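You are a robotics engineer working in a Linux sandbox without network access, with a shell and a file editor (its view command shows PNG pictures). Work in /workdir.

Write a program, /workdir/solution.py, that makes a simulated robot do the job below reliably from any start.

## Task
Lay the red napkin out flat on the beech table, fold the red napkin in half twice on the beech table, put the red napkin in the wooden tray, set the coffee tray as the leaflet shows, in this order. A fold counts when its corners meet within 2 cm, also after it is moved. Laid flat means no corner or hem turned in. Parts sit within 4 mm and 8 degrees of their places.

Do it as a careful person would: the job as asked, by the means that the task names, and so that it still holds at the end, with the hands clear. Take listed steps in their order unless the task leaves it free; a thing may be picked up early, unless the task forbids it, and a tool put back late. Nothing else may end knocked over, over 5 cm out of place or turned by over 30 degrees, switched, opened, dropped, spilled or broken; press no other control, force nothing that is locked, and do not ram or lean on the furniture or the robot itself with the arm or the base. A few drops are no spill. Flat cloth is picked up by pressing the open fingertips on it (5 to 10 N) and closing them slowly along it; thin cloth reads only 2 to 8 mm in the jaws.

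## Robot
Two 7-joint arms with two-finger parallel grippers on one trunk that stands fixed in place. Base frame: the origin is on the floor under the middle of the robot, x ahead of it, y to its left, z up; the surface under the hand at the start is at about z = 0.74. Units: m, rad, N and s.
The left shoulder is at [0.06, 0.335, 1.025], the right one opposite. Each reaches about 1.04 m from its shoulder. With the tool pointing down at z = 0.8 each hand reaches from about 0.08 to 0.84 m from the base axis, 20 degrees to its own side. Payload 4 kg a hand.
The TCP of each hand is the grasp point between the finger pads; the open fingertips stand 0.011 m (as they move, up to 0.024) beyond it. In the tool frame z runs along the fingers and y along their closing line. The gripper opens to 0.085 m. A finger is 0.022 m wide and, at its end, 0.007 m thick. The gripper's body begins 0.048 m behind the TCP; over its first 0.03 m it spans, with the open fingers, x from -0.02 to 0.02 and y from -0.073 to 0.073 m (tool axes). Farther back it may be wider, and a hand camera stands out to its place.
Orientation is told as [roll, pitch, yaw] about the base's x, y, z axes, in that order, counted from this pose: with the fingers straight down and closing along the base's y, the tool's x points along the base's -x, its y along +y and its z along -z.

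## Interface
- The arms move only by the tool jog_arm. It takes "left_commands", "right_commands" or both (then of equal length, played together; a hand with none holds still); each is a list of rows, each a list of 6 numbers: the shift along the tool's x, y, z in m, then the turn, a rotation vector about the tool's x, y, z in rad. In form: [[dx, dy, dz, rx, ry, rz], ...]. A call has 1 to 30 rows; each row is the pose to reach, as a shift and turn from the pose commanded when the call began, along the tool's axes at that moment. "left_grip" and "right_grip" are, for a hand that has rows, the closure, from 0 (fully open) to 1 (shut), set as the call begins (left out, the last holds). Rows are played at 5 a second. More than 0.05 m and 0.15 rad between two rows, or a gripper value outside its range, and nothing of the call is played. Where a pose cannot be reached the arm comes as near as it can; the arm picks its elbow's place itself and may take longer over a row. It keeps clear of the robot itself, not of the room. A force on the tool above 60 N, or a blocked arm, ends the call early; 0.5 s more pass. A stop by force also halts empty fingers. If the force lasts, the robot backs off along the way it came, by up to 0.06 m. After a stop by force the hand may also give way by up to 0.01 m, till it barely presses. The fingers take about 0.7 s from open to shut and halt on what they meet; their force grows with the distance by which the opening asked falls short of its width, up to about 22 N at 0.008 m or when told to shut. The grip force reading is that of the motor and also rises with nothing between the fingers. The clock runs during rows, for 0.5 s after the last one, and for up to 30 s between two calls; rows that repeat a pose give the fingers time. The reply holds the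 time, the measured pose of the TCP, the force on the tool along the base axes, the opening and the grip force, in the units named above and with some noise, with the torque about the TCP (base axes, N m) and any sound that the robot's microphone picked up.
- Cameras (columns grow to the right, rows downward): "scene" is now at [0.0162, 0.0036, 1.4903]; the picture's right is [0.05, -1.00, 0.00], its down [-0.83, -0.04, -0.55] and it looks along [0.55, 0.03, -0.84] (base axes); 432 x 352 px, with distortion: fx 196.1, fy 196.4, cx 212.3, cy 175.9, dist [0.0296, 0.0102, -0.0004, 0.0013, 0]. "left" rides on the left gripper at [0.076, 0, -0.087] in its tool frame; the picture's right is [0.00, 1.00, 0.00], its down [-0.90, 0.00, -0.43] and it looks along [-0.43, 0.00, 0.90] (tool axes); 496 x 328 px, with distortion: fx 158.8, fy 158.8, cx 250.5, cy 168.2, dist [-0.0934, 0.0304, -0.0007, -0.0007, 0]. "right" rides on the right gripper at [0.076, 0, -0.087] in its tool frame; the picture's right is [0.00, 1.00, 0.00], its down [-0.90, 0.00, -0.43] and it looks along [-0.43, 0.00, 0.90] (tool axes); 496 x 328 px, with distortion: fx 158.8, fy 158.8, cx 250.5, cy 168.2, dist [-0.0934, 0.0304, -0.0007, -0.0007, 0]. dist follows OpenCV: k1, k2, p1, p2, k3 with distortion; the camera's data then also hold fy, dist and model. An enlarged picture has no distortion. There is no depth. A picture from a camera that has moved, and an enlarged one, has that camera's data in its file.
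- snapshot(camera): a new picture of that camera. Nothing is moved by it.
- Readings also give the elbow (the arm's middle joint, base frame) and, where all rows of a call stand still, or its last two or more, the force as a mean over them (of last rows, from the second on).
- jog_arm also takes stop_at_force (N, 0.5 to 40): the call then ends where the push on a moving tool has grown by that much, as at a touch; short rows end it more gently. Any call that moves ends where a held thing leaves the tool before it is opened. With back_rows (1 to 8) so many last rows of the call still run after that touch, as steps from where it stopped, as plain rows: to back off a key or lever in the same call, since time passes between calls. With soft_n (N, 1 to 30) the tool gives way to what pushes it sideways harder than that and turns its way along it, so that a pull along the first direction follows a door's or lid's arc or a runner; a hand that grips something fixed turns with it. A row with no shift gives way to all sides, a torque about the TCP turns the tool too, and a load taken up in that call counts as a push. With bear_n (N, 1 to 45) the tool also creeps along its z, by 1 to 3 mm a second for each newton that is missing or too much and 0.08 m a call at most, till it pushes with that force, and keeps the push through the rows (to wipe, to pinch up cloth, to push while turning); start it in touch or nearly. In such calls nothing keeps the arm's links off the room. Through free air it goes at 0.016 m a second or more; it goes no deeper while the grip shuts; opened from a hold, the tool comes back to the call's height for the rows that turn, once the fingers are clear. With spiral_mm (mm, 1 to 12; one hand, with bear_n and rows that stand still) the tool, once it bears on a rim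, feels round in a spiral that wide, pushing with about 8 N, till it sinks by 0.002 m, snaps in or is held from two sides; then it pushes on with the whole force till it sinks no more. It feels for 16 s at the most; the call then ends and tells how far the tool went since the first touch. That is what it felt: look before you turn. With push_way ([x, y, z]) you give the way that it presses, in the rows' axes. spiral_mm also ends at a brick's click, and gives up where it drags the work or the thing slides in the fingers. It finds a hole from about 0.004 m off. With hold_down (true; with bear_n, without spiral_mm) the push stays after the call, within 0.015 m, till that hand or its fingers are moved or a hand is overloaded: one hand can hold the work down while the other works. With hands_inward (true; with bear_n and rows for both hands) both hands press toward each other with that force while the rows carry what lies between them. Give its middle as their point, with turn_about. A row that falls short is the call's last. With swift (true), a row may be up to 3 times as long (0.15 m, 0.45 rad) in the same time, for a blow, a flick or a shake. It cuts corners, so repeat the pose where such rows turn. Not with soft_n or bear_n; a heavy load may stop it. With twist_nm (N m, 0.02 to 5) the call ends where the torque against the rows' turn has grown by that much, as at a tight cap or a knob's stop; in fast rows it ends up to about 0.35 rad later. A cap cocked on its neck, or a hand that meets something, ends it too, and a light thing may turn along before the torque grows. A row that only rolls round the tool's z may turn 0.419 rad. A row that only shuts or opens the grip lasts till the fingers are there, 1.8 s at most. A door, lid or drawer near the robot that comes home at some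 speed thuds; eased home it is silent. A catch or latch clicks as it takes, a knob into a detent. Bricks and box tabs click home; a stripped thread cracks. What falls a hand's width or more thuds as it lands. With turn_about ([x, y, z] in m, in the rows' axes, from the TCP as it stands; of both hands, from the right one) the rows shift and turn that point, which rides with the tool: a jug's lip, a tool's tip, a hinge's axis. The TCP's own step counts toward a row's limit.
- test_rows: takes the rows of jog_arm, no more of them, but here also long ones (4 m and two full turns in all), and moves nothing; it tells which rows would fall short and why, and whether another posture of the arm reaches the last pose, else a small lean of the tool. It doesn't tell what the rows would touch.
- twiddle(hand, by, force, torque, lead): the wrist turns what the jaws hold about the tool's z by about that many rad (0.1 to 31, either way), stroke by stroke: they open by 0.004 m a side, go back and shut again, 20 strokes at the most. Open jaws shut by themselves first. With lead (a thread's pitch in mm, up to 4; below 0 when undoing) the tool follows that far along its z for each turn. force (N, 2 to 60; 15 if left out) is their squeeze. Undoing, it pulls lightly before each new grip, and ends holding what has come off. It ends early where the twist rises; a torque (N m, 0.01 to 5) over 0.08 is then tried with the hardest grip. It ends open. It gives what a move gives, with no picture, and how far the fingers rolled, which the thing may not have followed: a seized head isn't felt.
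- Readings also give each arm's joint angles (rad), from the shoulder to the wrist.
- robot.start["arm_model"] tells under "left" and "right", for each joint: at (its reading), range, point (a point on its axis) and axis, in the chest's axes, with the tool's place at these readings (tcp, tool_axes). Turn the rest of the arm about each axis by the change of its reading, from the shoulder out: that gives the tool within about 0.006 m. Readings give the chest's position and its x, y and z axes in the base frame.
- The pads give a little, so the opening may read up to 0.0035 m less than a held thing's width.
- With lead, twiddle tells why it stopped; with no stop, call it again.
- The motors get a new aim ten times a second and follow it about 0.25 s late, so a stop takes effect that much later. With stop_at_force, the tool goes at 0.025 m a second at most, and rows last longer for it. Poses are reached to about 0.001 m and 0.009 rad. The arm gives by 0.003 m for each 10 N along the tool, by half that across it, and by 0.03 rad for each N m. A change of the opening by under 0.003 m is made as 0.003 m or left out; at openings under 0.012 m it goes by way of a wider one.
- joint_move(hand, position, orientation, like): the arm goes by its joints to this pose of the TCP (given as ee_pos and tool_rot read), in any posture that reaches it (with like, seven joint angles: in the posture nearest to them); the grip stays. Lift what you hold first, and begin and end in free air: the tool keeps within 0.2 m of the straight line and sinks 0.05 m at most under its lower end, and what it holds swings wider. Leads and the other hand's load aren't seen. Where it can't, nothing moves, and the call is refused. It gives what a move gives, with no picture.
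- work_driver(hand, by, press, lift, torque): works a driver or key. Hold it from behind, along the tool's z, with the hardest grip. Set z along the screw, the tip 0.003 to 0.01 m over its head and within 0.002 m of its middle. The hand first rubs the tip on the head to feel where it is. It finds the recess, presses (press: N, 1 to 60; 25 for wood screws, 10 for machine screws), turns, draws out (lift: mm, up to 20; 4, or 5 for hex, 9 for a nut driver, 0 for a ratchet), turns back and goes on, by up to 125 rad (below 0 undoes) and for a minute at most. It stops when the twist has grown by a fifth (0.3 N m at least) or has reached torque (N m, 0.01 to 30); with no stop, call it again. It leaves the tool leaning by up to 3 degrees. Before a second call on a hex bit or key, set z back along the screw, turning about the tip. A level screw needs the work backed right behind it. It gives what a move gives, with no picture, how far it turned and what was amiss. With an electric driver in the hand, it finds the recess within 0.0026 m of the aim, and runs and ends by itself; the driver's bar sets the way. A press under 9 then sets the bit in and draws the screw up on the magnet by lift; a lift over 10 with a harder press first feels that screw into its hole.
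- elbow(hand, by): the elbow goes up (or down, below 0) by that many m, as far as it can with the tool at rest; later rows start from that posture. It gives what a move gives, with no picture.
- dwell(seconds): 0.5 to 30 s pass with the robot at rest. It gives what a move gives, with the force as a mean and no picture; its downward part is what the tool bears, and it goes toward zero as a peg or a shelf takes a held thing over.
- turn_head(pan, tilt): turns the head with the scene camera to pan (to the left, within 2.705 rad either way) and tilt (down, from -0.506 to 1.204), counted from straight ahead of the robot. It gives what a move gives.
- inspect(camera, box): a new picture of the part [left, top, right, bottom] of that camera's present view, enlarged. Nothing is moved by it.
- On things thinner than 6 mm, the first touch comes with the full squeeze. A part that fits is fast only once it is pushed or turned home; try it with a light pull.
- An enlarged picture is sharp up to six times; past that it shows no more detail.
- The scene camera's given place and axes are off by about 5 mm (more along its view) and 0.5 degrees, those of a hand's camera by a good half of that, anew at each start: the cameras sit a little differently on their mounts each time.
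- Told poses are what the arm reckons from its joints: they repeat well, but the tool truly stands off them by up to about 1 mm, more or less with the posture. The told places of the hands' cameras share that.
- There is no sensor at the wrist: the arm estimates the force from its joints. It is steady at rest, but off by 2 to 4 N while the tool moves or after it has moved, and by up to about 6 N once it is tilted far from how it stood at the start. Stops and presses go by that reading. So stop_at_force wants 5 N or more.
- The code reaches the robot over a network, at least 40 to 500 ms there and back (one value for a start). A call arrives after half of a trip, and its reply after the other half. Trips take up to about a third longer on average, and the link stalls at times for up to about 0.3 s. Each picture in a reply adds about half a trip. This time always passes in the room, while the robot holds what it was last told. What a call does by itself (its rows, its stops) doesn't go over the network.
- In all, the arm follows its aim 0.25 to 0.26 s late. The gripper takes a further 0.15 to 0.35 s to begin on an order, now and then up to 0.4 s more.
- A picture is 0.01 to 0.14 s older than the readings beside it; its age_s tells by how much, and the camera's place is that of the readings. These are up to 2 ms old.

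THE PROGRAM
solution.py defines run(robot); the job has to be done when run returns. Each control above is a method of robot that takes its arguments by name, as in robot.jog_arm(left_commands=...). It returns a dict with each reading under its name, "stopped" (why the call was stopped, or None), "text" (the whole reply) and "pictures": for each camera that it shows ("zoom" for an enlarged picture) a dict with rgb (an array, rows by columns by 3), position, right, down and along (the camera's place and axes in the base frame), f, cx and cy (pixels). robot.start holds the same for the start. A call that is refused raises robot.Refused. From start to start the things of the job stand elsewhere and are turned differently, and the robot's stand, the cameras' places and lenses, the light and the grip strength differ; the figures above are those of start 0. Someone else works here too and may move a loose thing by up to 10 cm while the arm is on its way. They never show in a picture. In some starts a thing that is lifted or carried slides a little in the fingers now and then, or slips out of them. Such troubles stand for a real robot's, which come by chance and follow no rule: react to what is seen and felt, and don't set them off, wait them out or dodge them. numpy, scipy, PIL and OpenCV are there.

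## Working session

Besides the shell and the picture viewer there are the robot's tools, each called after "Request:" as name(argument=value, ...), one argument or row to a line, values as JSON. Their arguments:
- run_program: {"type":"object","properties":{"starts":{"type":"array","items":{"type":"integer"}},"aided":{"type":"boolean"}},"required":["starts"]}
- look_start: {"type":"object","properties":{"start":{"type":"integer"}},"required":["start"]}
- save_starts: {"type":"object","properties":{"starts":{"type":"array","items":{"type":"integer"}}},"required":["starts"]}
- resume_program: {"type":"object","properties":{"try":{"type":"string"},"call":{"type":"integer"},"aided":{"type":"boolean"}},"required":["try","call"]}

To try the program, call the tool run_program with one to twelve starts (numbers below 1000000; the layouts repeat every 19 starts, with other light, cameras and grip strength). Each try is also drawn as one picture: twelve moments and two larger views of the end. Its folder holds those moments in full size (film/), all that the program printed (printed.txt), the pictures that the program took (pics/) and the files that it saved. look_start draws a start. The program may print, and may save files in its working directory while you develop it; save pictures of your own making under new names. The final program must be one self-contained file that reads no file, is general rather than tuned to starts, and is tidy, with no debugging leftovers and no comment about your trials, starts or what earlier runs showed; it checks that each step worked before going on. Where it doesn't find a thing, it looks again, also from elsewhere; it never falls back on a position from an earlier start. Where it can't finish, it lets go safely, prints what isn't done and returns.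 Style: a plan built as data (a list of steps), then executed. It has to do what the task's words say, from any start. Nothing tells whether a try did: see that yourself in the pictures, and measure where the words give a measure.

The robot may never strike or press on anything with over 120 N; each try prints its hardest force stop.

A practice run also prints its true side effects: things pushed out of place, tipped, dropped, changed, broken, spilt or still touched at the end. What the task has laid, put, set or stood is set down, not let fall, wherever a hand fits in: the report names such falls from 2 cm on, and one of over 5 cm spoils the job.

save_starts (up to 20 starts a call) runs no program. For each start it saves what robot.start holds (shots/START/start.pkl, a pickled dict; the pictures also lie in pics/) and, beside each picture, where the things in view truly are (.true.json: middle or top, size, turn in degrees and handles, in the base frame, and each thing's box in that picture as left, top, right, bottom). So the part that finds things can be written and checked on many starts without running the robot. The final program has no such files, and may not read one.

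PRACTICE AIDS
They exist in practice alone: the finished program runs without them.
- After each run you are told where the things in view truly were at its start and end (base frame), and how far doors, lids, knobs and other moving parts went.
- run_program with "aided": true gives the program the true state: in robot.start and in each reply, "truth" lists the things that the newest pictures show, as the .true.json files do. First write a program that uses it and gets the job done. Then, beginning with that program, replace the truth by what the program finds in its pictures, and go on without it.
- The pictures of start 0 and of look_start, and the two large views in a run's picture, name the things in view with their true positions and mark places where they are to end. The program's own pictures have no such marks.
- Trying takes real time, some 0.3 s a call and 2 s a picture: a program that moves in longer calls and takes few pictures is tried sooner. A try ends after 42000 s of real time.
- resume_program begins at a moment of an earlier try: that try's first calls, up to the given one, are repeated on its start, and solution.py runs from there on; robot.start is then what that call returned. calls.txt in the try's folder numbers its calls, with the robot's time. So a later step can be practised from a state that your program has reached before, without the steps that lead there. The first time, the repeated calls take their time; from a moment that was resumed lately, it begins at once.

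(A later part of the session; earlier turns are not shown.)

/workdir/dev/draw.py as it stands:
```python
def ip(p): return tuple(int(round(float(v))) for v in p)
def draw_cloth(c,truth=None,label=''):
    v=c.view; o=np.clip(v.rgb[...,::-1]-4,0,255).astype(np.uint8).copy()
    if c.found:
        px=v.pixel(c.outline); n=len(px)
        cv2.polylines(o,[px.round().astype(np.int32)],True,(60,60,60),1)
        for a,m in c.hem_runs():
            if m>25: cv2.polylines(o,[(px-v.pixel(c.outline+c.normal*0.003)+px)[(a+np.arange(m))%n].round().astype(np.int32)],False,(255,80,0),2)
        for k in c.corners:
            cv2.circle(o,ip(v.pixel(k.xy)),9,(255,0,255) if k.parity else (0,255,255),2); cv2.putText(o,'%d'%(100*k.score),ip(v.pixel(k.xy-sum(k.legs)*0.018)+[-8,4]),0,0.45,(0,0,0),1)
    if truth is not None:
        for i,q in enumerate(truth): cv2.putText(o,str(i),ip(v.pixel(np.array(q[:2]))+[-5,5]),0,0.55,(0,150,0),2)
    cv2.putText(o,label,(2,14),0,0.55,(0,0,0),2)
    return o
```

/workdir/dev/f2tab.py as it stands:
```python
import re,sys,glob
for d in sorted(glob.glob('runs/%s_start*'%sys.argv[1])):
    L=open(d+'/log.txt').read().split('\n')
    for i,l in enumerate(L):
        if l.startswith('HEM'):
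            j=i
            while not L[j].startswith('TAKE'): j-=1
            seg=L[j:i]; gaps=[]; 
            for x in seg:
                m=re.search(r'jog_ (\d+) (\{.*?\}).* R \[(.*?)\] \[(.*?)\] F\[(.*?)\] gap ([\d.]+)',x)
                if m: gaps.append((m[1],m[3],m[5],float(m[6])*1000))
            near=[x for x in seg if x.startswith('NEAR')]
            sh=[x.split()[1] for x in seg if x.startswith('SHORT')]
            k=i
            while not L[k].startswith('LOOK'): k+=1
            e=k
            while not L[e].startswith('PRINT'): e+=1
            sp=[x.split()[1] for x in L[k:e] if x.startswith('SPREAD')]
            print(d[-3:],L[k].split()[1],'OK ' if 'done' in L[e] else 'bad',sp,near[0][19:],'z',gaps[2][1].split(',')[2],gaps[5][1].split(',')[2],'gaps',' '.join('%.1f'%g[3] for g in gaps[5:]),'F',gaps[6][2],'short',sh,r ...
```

Request:
run_program(
  starts=[114,115,116,117,118,119,126,127,128,129,130,131],
  aided=true,
)

```text
start 114: the program ran to its end; ended at 492 s after 230 calls; force stops 0; side effects: guest basket was pushed out of place; picture: runs/046_start114/film.png
truly, at the start (base frame, m): red napkin middle [0.348, 0.021, 0.762], its own corners [[0.337, 0.018, 0.741], [0.433, 0.04, 0.741], [0.354, 0.007, 0.788], [0.227, 0.003, 0.741]], 21% lying open; beech table top [0.6, 0.03, 0.74], turned -90.0 degrees; wooden tray inside top [0.395, 0.237, 0.745], turned -120.0 degrees; copper coffee tray middle [0.305, -0.269, 0.745], turned -94.0 degrees; coffee saucer middle [0.54, -0.227, 0.754], turned -78.0 degrees; small water tumbler middle [0.441, -0.218, 0.78], turned -78.0 degrees; brass sweet dish middle [0.462, -0.298, 0.757], turned -78.0 degrees; lemon cologne bottle middle [0.493, -0.353, 0.784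], turned -78.0 degrees; guest cup middle [0.577, -0.352, 0.772], turned -78.0 degrees; domed dish lid middle [0.486, -0.414, 0.767], turned -78.0 degrees; crockery tray middle [0.52, -0.305, 0.744], turned -78.0 degrees; wooden tray middle [0.395, 0.237, 0.754], turned -120.0 degrees; coffee tray leaflet middle [0.74, -0.052, 0.873], turned -82.0 degrees
truly, at the end (base frame, m): red napkin middle [0.374, 0.085, 0.743], its own corners [[0.231, -0.064, 0.742], [0.513, -0.049, 0.742], [0.513, 0.236, 0.741], [0.254, 0.21, 0.741]], 90% lying open; beech table top [0.6, 0.03, 0.74], turned -90.0 degrees; wooden tray inside top [0.395, 0.47, 0.745], turned -120.0 degrees; copper coffee tray middle [0.305, -0.269, 0.745], turned -94.0 degrees; coffee saucer middle [0.54, -0.227, 0.754], turned -78.0 degrees; small water tumbler middle [0.441, -0.218, 0.78], turned -78.0 degrees; brass sweet dish middle [0.462, -0.298, 0.757], turned -78.0 degrees; lemon cologne bottle middle [0.493, -0.353, 0.784], turned -78.0 degrees; guest cup middle [0.577, -0.352, 0.772], turned -78.0 degrees; domed dish lid middle [0.486, -0.414, 0.767], turned -78.0 degrees; wooden tray middle [0.395, 0.47, 0.754], turned -120.0 degrees; crockery tray middle [0.52, -0.305, 0.744], turned -78.0 degrees
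time up 492.1;

start 115: the program ran to its end; ended at 558 s after 314 calls; force stops 0; side effects: guest basket was pushed out of place; picture: runs/046_start115/film.png
truly, at the start (base frame, m): red napkin middle [0.346, 0.019, 0.76], its own corners [[0.354, 0.036, 0.74], [0.446, -0.009, 0.741], [0.328, 0.013, 0.792], [0.217, 0.081, 0.741]], 25% lying open; beech table top [0.6, 0.03, 0.74], turned -90.0 degrees; wooden tray inside top [0.362, 0.293, 0.745], turned -89.0 degrees; copper coffee tray middle [0.305, -0.273, 0.745], turned -94.0 degrees; coffee saucer middle [0.54, -0.227, 0.754], turned -78.0 degrees; small water tumbler middle [0.441, -0.219, 0.78], turned -78.0 degrees; brass sweet dish middle [0.462, -0.298, 0.757], turned -78.0 degrees; lemon cologne bottle middle [0.493, -0.353, 0.784], turned -78.0 degrees; guest cup middle [0.577, -0.352, 0.772], turned -78.0 degrees; domed dish lid middle [0.486, -0.415, 0.767], turned -78.0 degrees; crockery tray middle [0.52, -0.305, 0.744], turned -78.0 degrees; coffee tray leaflet middle [0.754, -0.041, 0.873], turned -79.0 degrees; wooden tray middle [0.362, 0.293, 0.754], turned -89.0 degrees
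truly, at the end (base frame, m): red napkin middle [0.314, 0.02, 0.739], its own corners [[0.446, -0.137, 0.744], [0.186, -0.099, 0.715], [0.18, 0.177, 0.735], [0.467, 0.154, 0.741]], 92% lying open; beech table top [0.6, 0.03, 0.74], turned -90.0 degrees; wooden tray inside top [0.361, 0.488, 0.745], turned -89.0 degrees; copper coffee tray middle [0.305, -0.273, 0.745], turned -94.0 degrees; coffee saucer middle [0.54, -0.227, 0.754], turned -78.0 degrees; small water tumbler middle [0.441, -0.219, 0.78], turned -78.0 degrees; brass sweet dish middle [0.462, -0.298, 0.757], turned -78.0 degrees; lemon cologne bottle middle [0.493, -0.353, 0.784], turned -78.0 degrees; guest cup middle [0.577, -0.352, 0.772], turned -78.0 degrees; domed dish lid middle [0.486, -0.415, 0.767], turned -78.0 degrees; wooden tray middle [0.361, 0.488, 0.754], turned -89.0 degrees; crockery tray middle [0.52, -0.305, 0.744], turned -78.0 degrees
flat 229 0.98; fold1 [3, 5]; (est 26)  the second fold is not true 29/30; time up 558.0;

start 116: the program ran to its end; ended at 573 s after 302 calls; force stops 0; side effects: guest basket was pushed out of place; picture: runs/046_start116/film.png
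truly, at the start (base frame, m): red napkin middle [0.491, -0.089, 0.761], its own corners [[0.479, -0.089, 0.74], [0.573, -0.099, 0.746], [0.446, -0.112, 0.765], [0.361, -0.079, 0.741]], 21% lying open; beech table top [0.6, -0.07, 0.74], turned -90.0 degrees; wooden tray inside top [0.385, 0.294, 0.745], turned -91.0 degrees; copper coffee tray middle [0.302, -0.441, 0.745], turned -90.0 degrees; coffee saucer middle [0.54, -0.327, 0.754], turned -78.0 degrees; small water tumbler middle [0.441, -0.319, 0.78], turned -78.0 degrees; brass sweet dish middle [0.462, -0.398, 0.757], turned -78.0 degrees; lemon cologne bottle middle [0.493, -0.453, 0.784], turned -78.0 degrees; guest cup middle [0.577, -0.452, 0.772], turned -78.0 degrees; domed dish lid middle [0.486, -0.515, 0.767], turned -78.0 degrees; crockery tray middle [0.52, -0.405, 0.744], turned -78.0 degrees; coffee tray leaflet middle [0.657, -0.023, 0.873], turned -86.0 degrees; wooden tray middle [0.385, 0.294, 0.754], turned -91.0 degrees
truly, at the end (base frame, m): red napkin middle [0.407, 0.031, 0.746], its own corners [[0.401, -0.067, 0.746], [0.405, 0.014, 0.742], [0.374, -0.053, 0.743], [0.375, -0.055, 0.742]], 25% lying open; beech table top [0.6, -0.07, 0.74], turned -90.0 degrees; wooden tray inside top [0.386, 0.361, 0.745], turned -91.0 degrees; copper coffee tray middle [0.302, -0.441, 0.745], turned -90.0 degrees; coffee saucer middle [0.54, -0.327, 0.754], turned -78.0 degrees; small water tumbler middle [0.441, -0.319, 0.78], turned -78.0 degrees; brass sweet dish middle [0.462, -0.398, 0.757], turned -78.0 degrees; lemon cologne bottle middle [0.493, -0.453, 0.784], turned -78.0 degrees; guest cup middle [0.577, -0.452, 0.772], turned -78.0 degrees; domed dish lid middle [0.486, -0.515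, 0.767], turned -78.0 degrees; wooden tray middle [0.386, 0.361, 0.754], turned -91.0 degrees; crockery tray middle [0.52, -0.405, 0.744], turned -78.0 degrees
flat 476 0.96; fold1 [3, 4]; (est 18)  the second fold is not true 20/20; time up 572.9;

start 117: the program ran to its end; ended at 484 s after 245 calls; force stops 0; side effects: guest basket was pushed out of place; picture: runs/046_start117/film.png
truly, at the start (base frame, m): red napkin middle [0.48, -0.033, 0.764], its own corners [[0.466, -0.039, 0.741], [0.576, -0.015, 0.742], [0.507, -0.066, 0.787], [0.37, -0.053, 0.741]], 20% lying open; beech table top [0.65, -0.02, 0.74], turned -90.0 degrees; wooden tray inside top [0.512, 0.258, 0.745], turned -89.0 degrees; copper coffee tray middle [0.359, -0.357, 0.745], turned -88.0 degrees; coffee saucer middle [0.59, -0.277, 0.754], turned -78.0 degrees; small water tumbler middle [0.491, -0.268, 0.78], turned -78.0 degrees; brass sweet dish middle [0.512, -0.348, 0.757], turned -78.0 degrees; lemon cologne bottle middle [0.543, -0.403, 0.784], turned -78.0 degrees; guest cup middle [0.666, -0.424, 0.772], turned -9.0 degrees; domed dish lid middle [0.536, -0.464, 0.767], turned -78.0 degrees; crockery tray middle [0.57, -0.355, 0.744], turned -78.0 degrees; wooden tray middle [0.512, 0.258, 0.754], turned -89.0 degrees; coffee tray leaflet middle [0.766, 0.015, 0.873], turned -86.0 degrees
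truly, at the end (base frame, m): red napkin middle [0.548, -0.006, 0.747], its own corners [[0.524, -0.109, 0.77], [0.548, 0.167, 0.749], [0.436, -0.016, 0.741], [0.61, -0.153, 0.741]], 37% lying open; beech table top [0.65, -0.02, 0.74], turned -90.0 degrees; wooden tray inside top [0.514, 0.429, 0.745], turned -88.0 degrees; copper coffee tray middle [0.359, -0.357, 0.745], turned -88.0 degrees; coffee saucer middle [0.59, -0.277, 0.754], turned -78.0 degrees; small water tumbler middle [0.491, -0.268, 0.78], turned -78.0 degrees; brass sweet dish middle [0.512, -0.348, 0.757], turned -78.0 degrees; lemon cologne bottle middle [0.543, -0.403, 0.784], turned -78.0 degrees; guest cup middle [0.666, -0.424, 0.772], turned -9.0 degrees; domed dish lid middle [0.536, -0.464, 0.767], turned -78.0 degrees; wooden tray middle [0.514, 0.429, 0.754], turned -88.0 degrees; crockery tray middle [0.57, -0.355, 0.744], turned -78.0 degrees
flat 292 0.97; fold1 [1, 2]; (est 20)  the second fold is not true 27/27; time up 483.4;

start 118: the program ran to its end; ended at 508 s after 255 calls; force stops 0; side effects: guest basket was pushed out of place; picture: runs/046_start118/film.png
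truly, at the start (base frame, m): red napkin middle [0.393, -0.076, 0.765], its own corners [[0.376, -0.076, 0.741], [0.478, -0.062, 0.741], [0.379, -0.099, 0.75], [0.279, -0.066, 0.741]], 17% lying open; beech table top [0.6, -0.07, 0.74], turned -90.0 degrees; wooden tray inside top [0.425, 0.191, 0.745], turned -62.0 degrees; copper coffee tray middle [0.308, -0.382, 0.745], turned -89.0 degrees; coffee saucer middle [0.54, -0.327, 0.754], turned -78.0 degrees; small water tumbler middle [0.441, -0.319, 0.78], turned -78.0 degrees; brass sweet dish middle [0.462, -0.398, 0.757], turned -78.0 degrees; lemon cologne bottle middle [0.493, -0.453, 0.784], turned -78.0 degrees; guest cup middle [0.585, -0.476, 0.772], turned 94.0 degrees; domed dish lid middle [0.486, -0.515, 0.767], turned -78.0 degrees; wooden tray middle [0.425, 0.191, 0.754], turned -62.0 degrees; crockery tray middle [0.52, -0.405, 0.744], turned -78.0 degrees; coffee tray leaflet middle [0.74, -0.042, 0.873], turned -83.0 degrees
truly, at the end (base frame, m): red napkin middle [0.362, -0.073, 0.745], its own corners [[0.312, -0.147, 0.758], [0.302, -0.138, 0.751], [0.301, -0.142, 0.743], [0.318, -0.126, 0.783]], 26% lying open; beech table top [0.6, -0.07, 0.74], turned -90.0 degrees; wooden tray inside top [0.424, 0.381, 0.745], turned -62.0 degrees; copper coffee tray middle [0.308, -0.382, 0.745], turned -89.0 degrees; coffee saucer middle [0.54, -0.327, 0.754], turned -78.0 degrees; small water tumbler middle [0.441, -0.319, 0.78], turned -78.0 degrees; brass sweet dish middle [0.462, -0.398, 0.757], turned -78.0 degrees; lemon cologne bottle middle [0.493, -0.453, 0.784], turned -78.0 degrees; guest cup middle [0.585, -0.476, 0.772], turned 94.0 degrees; domed dish lid middle [0.486, -0.515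, 0.767], turned -78.0 degrees; wooden tray middle [0.424, 0.381, 0.754], turned -62.0 degrees; crockery tray middle [0.52, -0.405, 0.744], turned -78.0 degrees
flat 428 0.98; fold1 [6, 7]; (est 38)  the second fold is not true 23/46; time up 507.7;

start 119: the program ran to its end; ended at 485 s after 248 calls; force stops 0; side effects: guest basket was pushed out of place; picture: runs/046_start119/film.png
truly, at the start (base frame, m): red napkin middle [0.34, -0.109, 0.754], its own corners [[0.338, -0.097, 0.741], [0.453, -0.119, 0.748], [0.37, -0.1, 0.79], [0.215, -0.046, 0.741]], 24% lying open; beech table top [0.6, -0.12, 0.74], turned -90.0 degrees; wooden tray inside top [0.387, 0.171, 0.745], turned -62.0 degrees; copper coffee tray middle [0.32, -0.45, 0.745], turned -90.0 degrees; coffee saucer middle [0.54, -0.377, 0.754], turned -78.0 degrees; small water tumbler middle [0.441, -0.369, 0.78], turned -78.0 degrees; brass sweet dish middle [0.462, -0.448, 0.757], turned -78.0 degrees; lemon cologne bottle middle [0.493, -0.503, 0.784], turned -78.0 degrees; guest cup middle [0.605, -0.595, 0.768], turned 23.0 degrees; domed dish lid middle [0.589, -0.488, 0.767], turned 20.0 degrees; wooden tray middle [0.387, 0.171, 0.754], turned -62.0 degrees; crockery tray middle [0.52, -0.455, 0.744], turned -78.0 degrees; coffee tray leaflet middle [0.735, -0.21, 0.873], turned -82.0 degrees
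truly, at the end (base frame, m): red napkin middle [0.378, -0.03, 0.745], its own corners [[0.226, -0.17, 0.741], [0.5, -0.161, 0.741], [0.511, 0.105, 0.742], [0.256, 0.099, 0.741]], 83% lying open; beech table top [0.6, -0.12, 0.74], turned -90.0 degrees; wooden tray inside top [0.388, 0.326, 0.745], turned -62.0 degrees; copper coffee tray middle [0.32, -0.45, 0.745], turned -90.0 degrees; coffee saucer middle [0.54, -0.377, 0.754], turned -78.0 degrees; small water tumbler middle [0.441, -0.369, 0.78], turned -78.0 degrees; brass sweet dish middle [0.462, -0.448, 0.757], turned -78.0 degrees; lemon cologne bottle middle [0.493, -0.503, 0.784], turned -78.0 degrees; guest cup middle [0.605, -0.595, 0.768], turned 23.0 degrees; domed dish lid middle [0.589, -0.488, 0.767], turned 20.0 degrees; wooden tray middle [0.388, 0.326, 0.754], turned -62.0 degrees; crockery tray middle [0.52, -0.455, 0.744], turned -78.0 degrees; coffee tray leaflet middle [0.735, -0.21, 0.873], turned -82.0 degrees
flat 193 0.96; fold1 [7, 26];  the second fold is not true 33/34; time up 484.7;

start 126: the program ran to its end; ended at 516 s after 281 calls; force stops 0; side effects: guest basket was pushed out of place; picture: runs/046_start126/film.png
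truly, at the start (base frame, m): red napkin middle [0.406, 0.063, 0.758], its own corners [[0.388, 0.068, 0.741], [0.506, 0.062, 0.741], [0.395, 0.022, 0.766], [0.277, 0.096, 0.741]], 22% lying open; beech table top [0.6, 0.03, 0.74], turned -90.0 degrees; wooden tray inside top [0.456, 0.303, 0.745], turned -76.0 degrees; copper coffee tray middle [0.312, -0.288, 0.745], turned -91.0 degrees; coffee saucer middle [0.54, -0.227, 0.754], turned -78.0 degrees; small water tumbler middle [0.441, -0.219, 0.78], turned -78.0 degrees; brass sweet dish middle [0.462, -0.298, 0.757], turned -78.0 degrees; lemon cologne bottle middle [0.493, -0.353, 0.784], turned -78.0 degrees; guest cup middle [0.596, -0.402, 0.772], turned -74.0 degrees; domed dish lid middle [0.486, -0.415, 0.767], turned -78.0 degrees; wooden tray middle [0.456, 0.303, 0.754], turned -76.0 degrees; crockery tray middle [0.52, -0.305, 0.744], turned -78.0 degrees; coffee tray leaflet middle [0.757, 0.012, 0.873], turned -89.0 degrees
truly, at the end (base frame, m): red napkin middle [0.407, 0.066, 0.742], its own corners [[0.258, 0.121, 0.742], [0.538, 0.177, 0.747], [0.563, -0.046, 0.741], [0.282, -0.085, 0.75]], 82% lying open; beech table top [0.6, 0.03, 0.74], turned -90.0 degrees; wooden tray inside top [0.456, 0.496, 0.745], turned -76.0 degrees; copper coffee tray middle [0.312, -0.288, 0.745], turned -91.0 degrees; coffee saucer middle [0.54, -0.227, 0.754], turned -78.0 degrees; small water tumbler middle [0.441, -0.219, 0.78], turned -78.0 degrees; brass sweet dish middle [0.462, -0.298, 0.757], turned -78.0 degrees; lemon cologne bottle middle [0.493, -0.353, 0.784], turned -78.0 degrees; guest cup middle [0.596, -0.402, 0.772], turned -74.0 degrees; domed dish lid middle [0.486, -0.415, 0.767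], turned -78.0 degrees; wooden tray middle [0.456, 0.496, 0.754], turned -76.0 degrees; crockery tray middle [0.52, -0.305, 0.744], turned -78.0 degrees
flat 168 0.97; fold1 [2, 3]; (est 24)  the second fold is not true 26/27; time up 516.0;

start 127: the program ran to its end; ended at 527 s after 294 calls; force stops 0; side effects: guest basket was pushed out of place; picture: runs/046_start127/film.png
truly, at the start (base frame, m): red napkin middle [0.415, 0.04, 0.762], its own corners [[0.423, 0.049, 0.741], [0.529, 0.017, 0.741], [0.375, -0.003, 0.775], [0.283, 0.09, 0.741]], 24% lying open; beech table top [0.65, -0.02, 0.74], turned -90.0 degrees; wooden tray inside top [0.489, 0.235, 0.745], turned -81.0 degrees; copper coffee tray middle [0.359, -0.357, 0.745], turned -89.0 degrees; coffee saucer middle [0.59, -0.277, 0.754], turned -78.0 degrees; small water tumbler middle [0.491, -0.269, 0.78], turned -78.0 degrees; brass sweet dish middle [0.512, -0.348, 0.757], turned -78.0 degrees; lemon cologne bottle middle [0.543, -0.403, 0.784], turned -78.0 degrees; guest cup middle [0.627, -0.402, 0.772], turned -78.0 degrees; domed dish lid middle [0.536, -0.465, 0.767], turned -78.0 degrees; crockery tray middle [0.57, -0.355, 0.744], turned -78.0 degrees; wooden tray middle [0.489, 0.235, 0.754], turned -81.0 degrees; coffee tray leaflet middle [0.802, -0.088, 0.873], turned -88.0 degrees
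truly, at the end (base frame, m): red napkin middle [0.462, 0.024, 0.743], its own corners [[0.623, -0.106, 0.741], [0.36, -0.128, 0.755], [0.3, 0.15, 0.753], [0.529, 0.126, 0.741]], 87% lying open; beech table top [0.65, -0.02, 0.74], turned -90.0 degrees; wooden tray inside top [0.49, 0.434, 0.745], turned -80.0 degrees; copper coffee tray middle [0.359, -0.357, 0.745], turned -89.0 degrees; coffee saucer middle [0.59, -0.277, 0.754], turned -78.0 degrees; small water tumbler middle [0.491, -0.269, 0.78], turned -78.0 degrees; brass sweet dish middle [0.512, -0.348, 0.757], turned -78.0 degrees; lemon cologne bottle middle [0.543, -0.403, 0.784], turned -78.0 degrees; guest cup middle [0.627, -0.402, 0.772], turned -78.0 degrees; domed dish lid middle [0.536, -0.465, 0.767], turned -78.0 degrees; wooden tray middle [0.49, 0.434, 0.754], turned -80.0 degrees; crockery tray middle [0.57, -0.355, 0.744], turned -78.0 degrees
flat 292 0.99; fold1 [3, 6]; (est 10) fold2 363 24/26; (est 13) tray 402 29/29; time up 526.6;

start 128: the program ran to its end; ended at 536 s after 259 calls; force stops 0; side effects: guest basket was pushed out of place; picture: runs/046_start128/film.png
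truly, at the start (base frame, m): red napkin middle [0.363, -0.114, 0.758], its own corners [[0.373, -0.104, 0.741], [0.487, -0.116, 0.742], [0.338, -0.164, 0.773], [0.219, -0.091, 0.741]], 27% lying open; beech table top [0.6, -0.07, 0.74], turned -90.0 degrees; wooden tray inside top [0.376, 0.291, 0.745], turned -103.0 degrees; copper coffee tray middle [0.303, -0.367, 0.745], turned -84.0 degrees; coffee saucer middle [0.543, -0.323, 0.754], turned -75.0 degrees; small water tumbler middle [0.443, -0.32, 0.78], turned -75.0 degrees; brass sweet dish middle [0.468, -0.398, 0.757], turned -75.0 degrees; lemon cologne bottle middle [0.502, -0.451, 0.784], turned -75.0 degrees; guest cup middle [0.618, -0.442, 0.772], turned -17.0 degrees; domed dish lid middle [0.498, -0.513, 0.767], turned -75.0 degrees; crockery tray middle [0.526, -0.402, 0.744], turned -75.0 degrees; wooden tray middle [0.376, 0.291, 0.754], turned -103.0 degrees; coffee tray leaflet middle [0.737, -0.135, 0.873], turned -81.0 degrees
truly, at the end (base frame, m): red napkin middle [0.452, -0.021, 0.747], its own corners [[0.286, 0.031, 0.741], [0.444, -0.118, 0.743], [0.403, -0.076, 0.741], [0.491, 0.113, 0.741]], 55% lying open; beech table top [0.6, -0.07, 0.74], turned -90.0 degrees; wooden tray inside top [0.375, 0.395, 0.745], turned -104.0 degrees; copper coffee tray middle [0.303, -0.367, 0.745], turned -84.0 degrees; coffee saucer middle [0.543, -0.323, 0.754], turned -75.0 degrees; small water tumbler middle [0.443, -0.32, 0.78], turned -75.0 degrees; brass sweet dish middle [0.468, -0.398, 0.757], turned -75.0 degrees; lemon cologne bottle middle [0.502, -0.451, 0.784], turned -75.0 degrees; guest cup middle [0.618, -0.442, 0.772], turned -17.0 degrees; domed dish lid middle [0.498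, -0.513, 0.767], turned -75.0 degrees; wooden tray middle [0.375, 0.395, 0.754], turned -104.0 degrees; crockery tray middle [0.526, -0.402, 0.744], turned -75.0 degrees
flat 413 0.99; fold1 [1, 4];  the second fold is not true 186/186; time up 535.1;

start 129: the program ran to its end; ended at 575 s after 310 calls; force stops 0; side effects: guest basket was pushed out of place; picture: runs/046_start129/film.png
truly, at the start (base frame, m): red napkin middle [0.353, -0.018, 0.762], its own corners [[0.359, -0.01, 0.74], [0.462, -0.035, 0.744], [0.319, -0.063, 0.777], [0.214, 0.016, 0.741]], 24% lying open; beech table top [0.6, 0.03, 0.74], turned -90.0 degrees; wooden tray inside top [0.431, 0.234, 0.745], turned -85.0 degrees; copper coffee tray middle [0.31, -0.3, 0.745], turned -90.0 degrees; coffee saucer middle [0.54, -0.227, 0.754], turned -78.0 degrees; small water tumbler middle [0.441, -0.219, 0.78], turned -78.0 degrees; brass sweet dish middle [0.462, -0.298, 0.757], turned -78.0 degrees; lemon cologne bottle middle [0.493, -0.353, 0.784], turned -78.0 degrees; guest cup middle [0.577, -0.352, 0.772], turned -78.0 degrees; domed dish lid middle [0.486, -0.415, 0.767], turned -78.0 degrees; wooden tray middle [0.431, 0.234, 0.754], turned -85.0 degrees; coffee tray leaflet middle [0.722, 0.065, 0.873], turned -94.0 degrees; crockery tray middle [0.52, -0.305, 0.744], turned -78.0 degrees
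truly, at the end (base frame, m): red napkin middle [0.366, 0.018, 0.743], its own corners [[0.3, -0.063, 0.741], [0.29, -0.038, 0.747], [0.294, -0.031, 0.747], [0.299, -0.059, 0.741]], 27% lying open; beech table top [0.6, 0.03, 0.74], turned -90.0 degrees; wooden tray inside top [0.432, 0.479, 0.745], turned -85.0 degrees; copper coffee tray middle [0.31, -0.3, 0.745], turned -90.0 degrees; coffee saucer middle [0.54, -0.227, 0.754], turned -78.0 degrees; small water tumbler middle [0.441, -0.219, 0.78], turned -78.0 degrees; brass sweet dish middle [0.462, -0.298, 0.757], turned -78.0 degrees; lemon cologne bottle middle [0.493, -0.353, 0.784], turned -78.0 degrees; guest cup middle [0.577, -0.352, 0.772], turned -78.0 degrees; domed dish lid middle [0.486, -0.415, 0.767], turned -78.0 degrees; wooden tray middle [0.432, 0.479, 0.754], turned -85.0 degrees; crockery tray middle [0.52, -0.305, 0.744], turned -78.0 degrees
flat 120 0.96; fold1 [3, 12];  the second fold is not true 17/21; flat 497 0.99; fold1 [6, 8];  the second fold is not true 32/33; time up 574.4;

start 130: the program ran to its end; ended at 515 s after 264 calls; force stops 0; side effects: guest basket was pushed out of place; picture: runs/046_start130/film.png
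truly, at the start (base frame, m): red napkin middle [0.426, -0.048, 0.758], its own corners [[0.416, -0.039, 0.741], [0.531, -0.052, 0.742], [0.465, -0.033, 0.767], [0.311, 0.015, 0.742]], 25% lying open; beech table top [0.65, -0.02, 0.74], turned -90.0 degrees; wooden tray inside top [0.441, 0.217, 0.745], turned -104.0 degrees; copper coffee tray middle [0.342, -0.355, 0.745], turned -91.0 degrees; coffee saucer middle [0.564, -0.243, 0.757], turned 92.0 degrees; small water tumbler middle [0.491, -0.269, 0.78], turned -78.0 degrees; brass sweet dish middle [0.512, -0.348, 0.757], turned -78.0 degrees; lemon cologne bottle middle [0.543, -0.403, 0.784], turned -78.0 degrees; guest cup middle [0.627, -0.402, 0.772], turned -78.0 degrees; domed dish lid middle [0.536, -0.464, 0.767], turned -78.0 degrees; wooden tray middle [0.441, 0.217, 0.754], turned -104.0 degrees; crockery tray middle [0.57, -0.355, 0.744], turned -78.0 degrees; coffee tray leaflet middle [0.808, -0.052, 0.873], turned -100.0 degrees
truly, at the end (base frame, m): red napkin middle [0.544, -0.042, 0.751], its own corners [[0.536, -0.144, 0.742], [0.464, -0.089, 0.754], [0.544, 0.13, 0.756], [0.609, -0.075, 0.766]], 28% lying open; beech table top [0.65, -0.02, 0.74], turned -90.0 degrees; wooden tray inside top [0.441, 0.451, 0.745], turned -104.0 degrees; copper coffee tray middle [0.342, -0.355, 0.745], turned -91.0 degrees; coffee saucer middle [0.564, -0.243, 0.757], turned 92.0 degrees; small water tumbler middle [0.491, -0.269, 0.78], turned -78.0 degrees; brass sweet dish middle [0.512, -0.348, 0.757], turned -78.0 degrees; lemon cologne bottle middle [0.543, -0.403, 0.784], turned -78.0 degrees; guest cup middle [0.627, -0.402, 0.772], turned -78.0 degrees; domed dish lid middle [0.536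, -0.464, 0.767], turned -78.0 degrees; wooden tray middle [0.441, 0.451, 0.754], turned -104.0 degrees; crockery tray middle [0.57, -0.355, 0.744], turned -78.0 degrees
flat 171 0.98; fold1 [0, 5]; (est 6) fold2 248 6/7; (est 10) tray 289 8/8; time up 514.5;

start 131: the program ran to its end; ended at 548 s after 275 calls; force stops 0; side effects: guest basket was pushed out of place; picture: runs/046_start131/film.png
truly, at the start (base frame, m): red napkin middle [0.445, -0.069, 0.757], its own corners [[0.455, -0.05, 0.741], [0.56, -0.061, 0.741], [0.465, -0.117, 0.78], [0.316, -0.015, 0.741]], 26% lying open; beech table top [0.65, -0.02, 0.74], turned -90.0 degrees; wooden tray inside top [0.484, 0.227, 0.745], turned -120.0 degrees; copper coffee tray middle [0.356, -0.328, 0.745], turned -91.0 degrees; coffee saucer middle [0.59, -0.277, 0.754], turned -78.0 degrees; small water tumbler middle [0.491, -0.269, 0.78], turned -78.0 degrees; brass sweet dish middle [0.512, -0.348, 0.757], turned -78.0 degrees; lemon cologne bottle middle [0.543, -0.403, 0.784], turned -78.0 degrees; guest cup middle [0.662, -0.409, 0.772], turned -20.0 degrees; domed dish lid middle [0.536, -0.465, 0.767], turned -78.0 degrees; wooden tray middle [0.484, 0.227, 0.754], turned -120.0 degrees; crockery tray middle [0.57, -0.355, 0.744], turned -78.0 degrees; coffee tray leaflet middle [0.792, -0.078, 0.873], turned -93.0 degrees
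truly, at the end (base frame, m): red napkin middle [0.408, -0.039, 0.744], its own corners [[0.351, -0.108, 0.758], [0.354, -0.111, 0.761], [0.347, -0.119, 0.743], [0.343, -0.111, 0.741]], 27% lying open; beech table top [0.65, -0.02, 0.74], turned -90.0 degrees; wooden tray inside top [0.486, 0.427, 0.745], turned -120.0 degrees; copper coffee tray middle [0.356, -0.328, 0.745], turned -91.0 degrees; coffee saucer middle [0.59, -0.277, 0.754], turned -78.0 degrees; small water tumbler middle [0.491, -0.269, 0.78], turned -78.0 degrees; brass sweet dish middle [0.512, -0.348, 0.757], turned -78.0 degrees; lemon cologne bottle middle [0.543, -0.403, 0.784], turned -78.0 degrees; guest cup middle [0.662, -0.409, 0.772], turned -20.0 degrees; domed dish lid middle [0.536, -0.465, 0.767], turned -78.0 degrees; wooden tray middle [0.486, 0.427, 0.754], turned -120.0 degrees; crockery tray middle [0.57, -0.355, 0.744], turned -78.0 degrees
flat 475 0.98; fold1 [8, 14];  the second fold is not true 11/22; time up 547.1;
```

```bash
cd /workdir; python3 dev/f2tab.py 046; python3 dev/ly.py 046; cat dev/pg.py dev/zq.py dev/t.py
```

```text
115 13 bad ['26.0']  [-2.0,-2.0]} z .761 .766 gaps 2.7 2.7 2.7 F -1.0,1.0,2.0 short ['11.3', '-35.4'] [.147,.156,.154,.146]
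116 24 bad ['18.3']  [-2.0,-4.0]} z .762 .765 gaps 3.0 2.7 F 3.0,1.0,.0 short ['-3.8'] [.147,.146,.158,.143]
117 14 bad ['19.8']  [-1.0,1.0]} z .76 .765 gaps 4.1 3.7 F -1.0,1.0,-1.0 short ['-2.0'] [.145,.151,.152,.147]
118 19 bad ['38.1']  [4.0,-3.0]} z .761 .765 gaps 2.8 2.8 2.8 F 0,-2.0,3.0 short ['8.9', '-4.7'] [.152,.138,.147,.161]
119 11 bad []  [-2.0,-3.0]} z .761 .766 gaps 6.6 2.7 F 2.0,2.0,.0 short ['0.0'] [.153,.16,.145,.154]
126 10 bad ['23.8']  [0,2.0]} z .761 .765 gaps 2.9 2.4 2.4 F 1.0,0,2.0 short ['6.2', '-.9'] [.148,.157,.156,.148]
127 16 OK  ['10.3']  [0,-1.0]} z .76 .765 gaps 4.4 3.6 F 2.0,2.0,1.0 short ['0.4'] [.148,.148,.147,.149]
128 17 bad []  [0,-1.0]} z .761 .765 gaps 10.1 10.4 10.4 10.4 10.4 F 0,-2.0,-.0 short ['45.9', '29.0', '10.3'] [.161,.209,.145,.132]
129 08 bad []  [0,-1.0]} z .761 .766 gaps 3.2 3.2 F 0,0,-3.0 short ['-13.9'] [.157,.147,.148,.145]
129 25 bad []  [-2.0,-1.0]} z .762 .766 gaps 4.4 3.2 F 0,0,-1.0 short ['0.1'] [.15,.162,.158,.151]
130 10 OK  ['6.2']  [-2.0,-1.0]} z .761 .765 gaps 4.1 3.6 F 0,1.0,1.0 short ['-13.9'] [.143,.148,.149,.142]
131 20 bad []  [-1.0,-3.0]} z .76 .765 gaps 2.6 2.6 F -1.0,4.0,-1.0 short ['-5.4'] [.154,.157,.148,.15]
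115 13 table  -1  -2  10 |  -4   1  13 | -25  16   6 | max 29 3d 30 head -98
116 24 table  -3  -2   4 |  -9   6   4 | -18  11   2 | max 20 3d 20 head -92
117 14 table   1   2   1 | -15   9   1 | -24  14   1 | max 27 3d 27 head -92
118 19 table  -4  -2   8 |   7 -10  15 | -13 -19  40 | max 23 3d 46 head -81
119 11 table   9  18   0 | -14  11   9 | -24  19   9 | max 33 3d 34 head -87
119 13 table  27   9   0 |  -1   0   4 |  -7   4   5 | max 34 3d 34 head -61
126 10 table  -1  -2   4 | -12   6  11 | -24  11   7 | max 26 3d 27 head -94
127 16 table  -5   0   1 | -24  -4  10 |  -9   2  12 | max 24 3d 26 head -83
127 18 tray   -5  -2   1 | -30  -8  15 | -17  -2  20 | max 31 3d 34 head -60
127 19 tray   -4  -1   1 | -29  -5   2 | -14   0   1 | max 29 3d 29 head -61
129 08 table  -2  -8   0 |  -3  -3   1 |  -2 -17  12 | max 17 3d 21 head -82
129 25 table   4  -1   0 | -21  10   6 | -28   6   6 | max 32 3d 33 head -93
130 10 table   3   2   2 |   5   4   3 |   4  -1   4 | max 6 3d 7 head -90
130 12 tray    2  -2   1 |   6  -2   3 |  -2  -7   2 | max 8 3d 8 head -41
131 20 table   8  -4   2 |   0 -11  20 |  -3  -8  17 | max 11 3d 22 head -88
exec(open('/workdir/dev/t.py').read())
import re
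def picmap(d):
    ns=[int(l.split()[0][1:]) for l in open(d+'/log.txt') if l.startswith('#') and l.split()[1] in('snapshot','inspect')]
    fs=[f for f in sorted(glob.glob(d+'/pics/*.png'),key=lambda f:int(f.split('/')[-1].split('_')[0])) if not f.split('/')[-1].startswith('000')]
    return dict(zip(ns,fs))
def events(run):
    for d in sorted(glob.glob(f'/workdir/runs/{run}_start*')):
        L=open(d+'/log.txt').read().split('\n'); pm=picmap(d)
        for i,l in enumerate(L):
            if l.startswith('HEM'):
                j=i
                while not L[j].startswith('TAKE'): j-=1
                ins=[int(x.split()[0][1:]) for x in L[j:i] if x.startswith('#') and x.split()[1]=='inspect']
                sh=[float(x.split()[1]) for x in L[j:i] if x.startswith('SHORT')]
                k=i
                while not L[k].startswith('LOOK'): k+=1
                b=j
                while not L[b].startswith('LOOK'): b-=1
                h=[np.array(eval(x)) for x in l.split()[1:3]]
                yaw=float(re.search(r'\],(-?\d+),',L[j])[1])
                yield dict(name=d.split('start')[-1]+':'+L[k].split()[1],pics=[pm[n] for n in ins],short=sh,hem0=h[0],hem=h[1],yaw=np.radians(yaw),after=pm[int(L[k].split()[3])],before=pm[int(L[b].split()[3])])
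if __name__=='__main__':
    ims=[]
    for e in events(sys.argv[1]):
        way=unit(e['yaw']+np.pi/2); way*=-np.sign(way[1]); hem=e['hem']; low,high=hem-(0.11,0.05),hem+(0.11,0.18)
        v=TopView(loadpic(e['pics'][0]),low,high,z=TABLE_Z+0.002); c=Cloth(v,v.xy[...,0]>0); fw=turned(way,np.pi/2)
        cr=[-(c.edge_towards(hem-0.147*way+a*fw,-way)-hem)@way for a in(-0.05,-0.025,0,0.025,0.05)]
        print(e['name'],e['short'],(1000*np.array(cr)).round(0))
        o=np.clip(v.rgb[...,::-1]-4,0,255).astype(np.uint8).copy(); cv2.circle(o,ip(v.pixel(hem)),2,(255,0,0),-1)
        cv2.putText(o,'%s %.0f %.0f'%(e['name'],e['short'][0],1000*np.median(cr)),(2,12),0,0.45,(0,0,0),1); ims.append(o)
    grid(ims,8)
"""zq.py run cols px start:tag ... : close top views of the folded napkin with its true corners"""
import sys; exec(open('/workdir/dev/t.py').read())
def looks(run,s):
    d=f'/workdir/runs/{run}_start{s}'; pm=picmap(d); out={}; L=open(d+'/log.txt').read().split('\n')
    for i,l in enumerate(L):
        if l.startswith(('LOOK','INTO')):
            w=l.split(); t=L[i+1].split(); im=cv2.imread(d+'/top_%s.png'%w[1])
            out[w[1]]=(pm[int(w[3])],eval(t[4]) if t and t[0]=='TRUE' else None,t[2] if len(t)>2 else '',w[0]=='INTO')
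    return out
def where(P,z):
    c=P.position[:2]+P.axes[2,:2]*(z-P.position[2])/P.axes[2,2]; v=TopView(P,c-0.4,c+0.4,0.002,z)
    m=(v.red>0.85)&(v.yellow<0.3)&v.seen; m=ndimage.binary_opening(m,np.ones((2,2))); l,n=ndimage.label(ndimage.binary_dilation(m,iterations=8))
    k=np.argmax(np.bincount(l[m])); return v.xy[m&(l==k)].mean(0)
if __name__=='__main__':
    run,cols,px=sys.argv[1],int(sys.argv[2]),int(sys.argv[3]); ims=[]; R=float(os.environ.get('R',0.115))
    for a in sys.argv[4:]:
        s,tag=a.split(':'); f,C,op,tray=looks(run,s)[tag]; P=loadpic(f); z=0.747 if tray else 0.742; c=where(P,z)
        v=TopView(P,c-R,c+R,2*R/px,z); o=np.clip(v.rgb[...,::-1]-4,0,255).astype(np.uint8).copy()
        for i,q in enumerate(C or []):
            p=ip(v.pixel(np.array(q[:2]))); cv2.circle(o,p,2,[(0,200,0),(255,0,0),(0,0,0),(0,255,255)][i],-1)
        cv2.putText(o,a+' z'+','.join('%d'%(1000*q[2]-740) for q in C or []),(2,12),0,0.45,(0,0,0),1); ims.append(o)
    grid(ims,cols)
import sys,json,glob,pickle,os,importlib.util,time
import numpy as np,cv2
def build(*parts):
    ns={}
    exec(compile(''.join(open(f).read() for f in sorted(glob.glob('/workdir/src/*.py'))),'sol','exec'),ns); return ns
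globals().update(build())
def loadpic(path):
    p=json.load(open(path[:-4]+'.json')); p['rgb']=cv2.imread(path)[:,:,::-1].copy(); return Picture(p)
def grid(ims,cols,out='/tmp/m0.png',scale=1):
    H=max(i.shape[0] for i in ims);W=max(i.shape[1] for i in ims); rows=(len(ims)+cols-1)//cols
    M=np.zeros((rows*H,cols*W,3),np.uint8)
    for k,i in enumerate(ims):
        r,c=divmod(k,cols); M[r*H:r*H+i.shape[0],c*W:c*W+i.shape[1]]=i
    if scale!=1: M=cv2.resize(M,None,fx=scale,fy=scale,interpolation=cv2.INTER_AREA)
    cv2.imwrite(out,M)
exec(open('/workdir/dev/draw.py').read())
def picmap(d):
    """log call number -> picture file"""
    ns=[int(l.split()[0][1:]) for l in open(d+'/log.txt') if l.startswith('#') and l.split()[1] in('snapshot','inspect')]
    fs=[f for f in sorted(glob.glob(d+'/pics/*.png')) if not f.split('/')[-1].startswith('000')]
    return dict(zip(ns,fs[-len(ns):] if len(fs)>len(ns) else fs))
```

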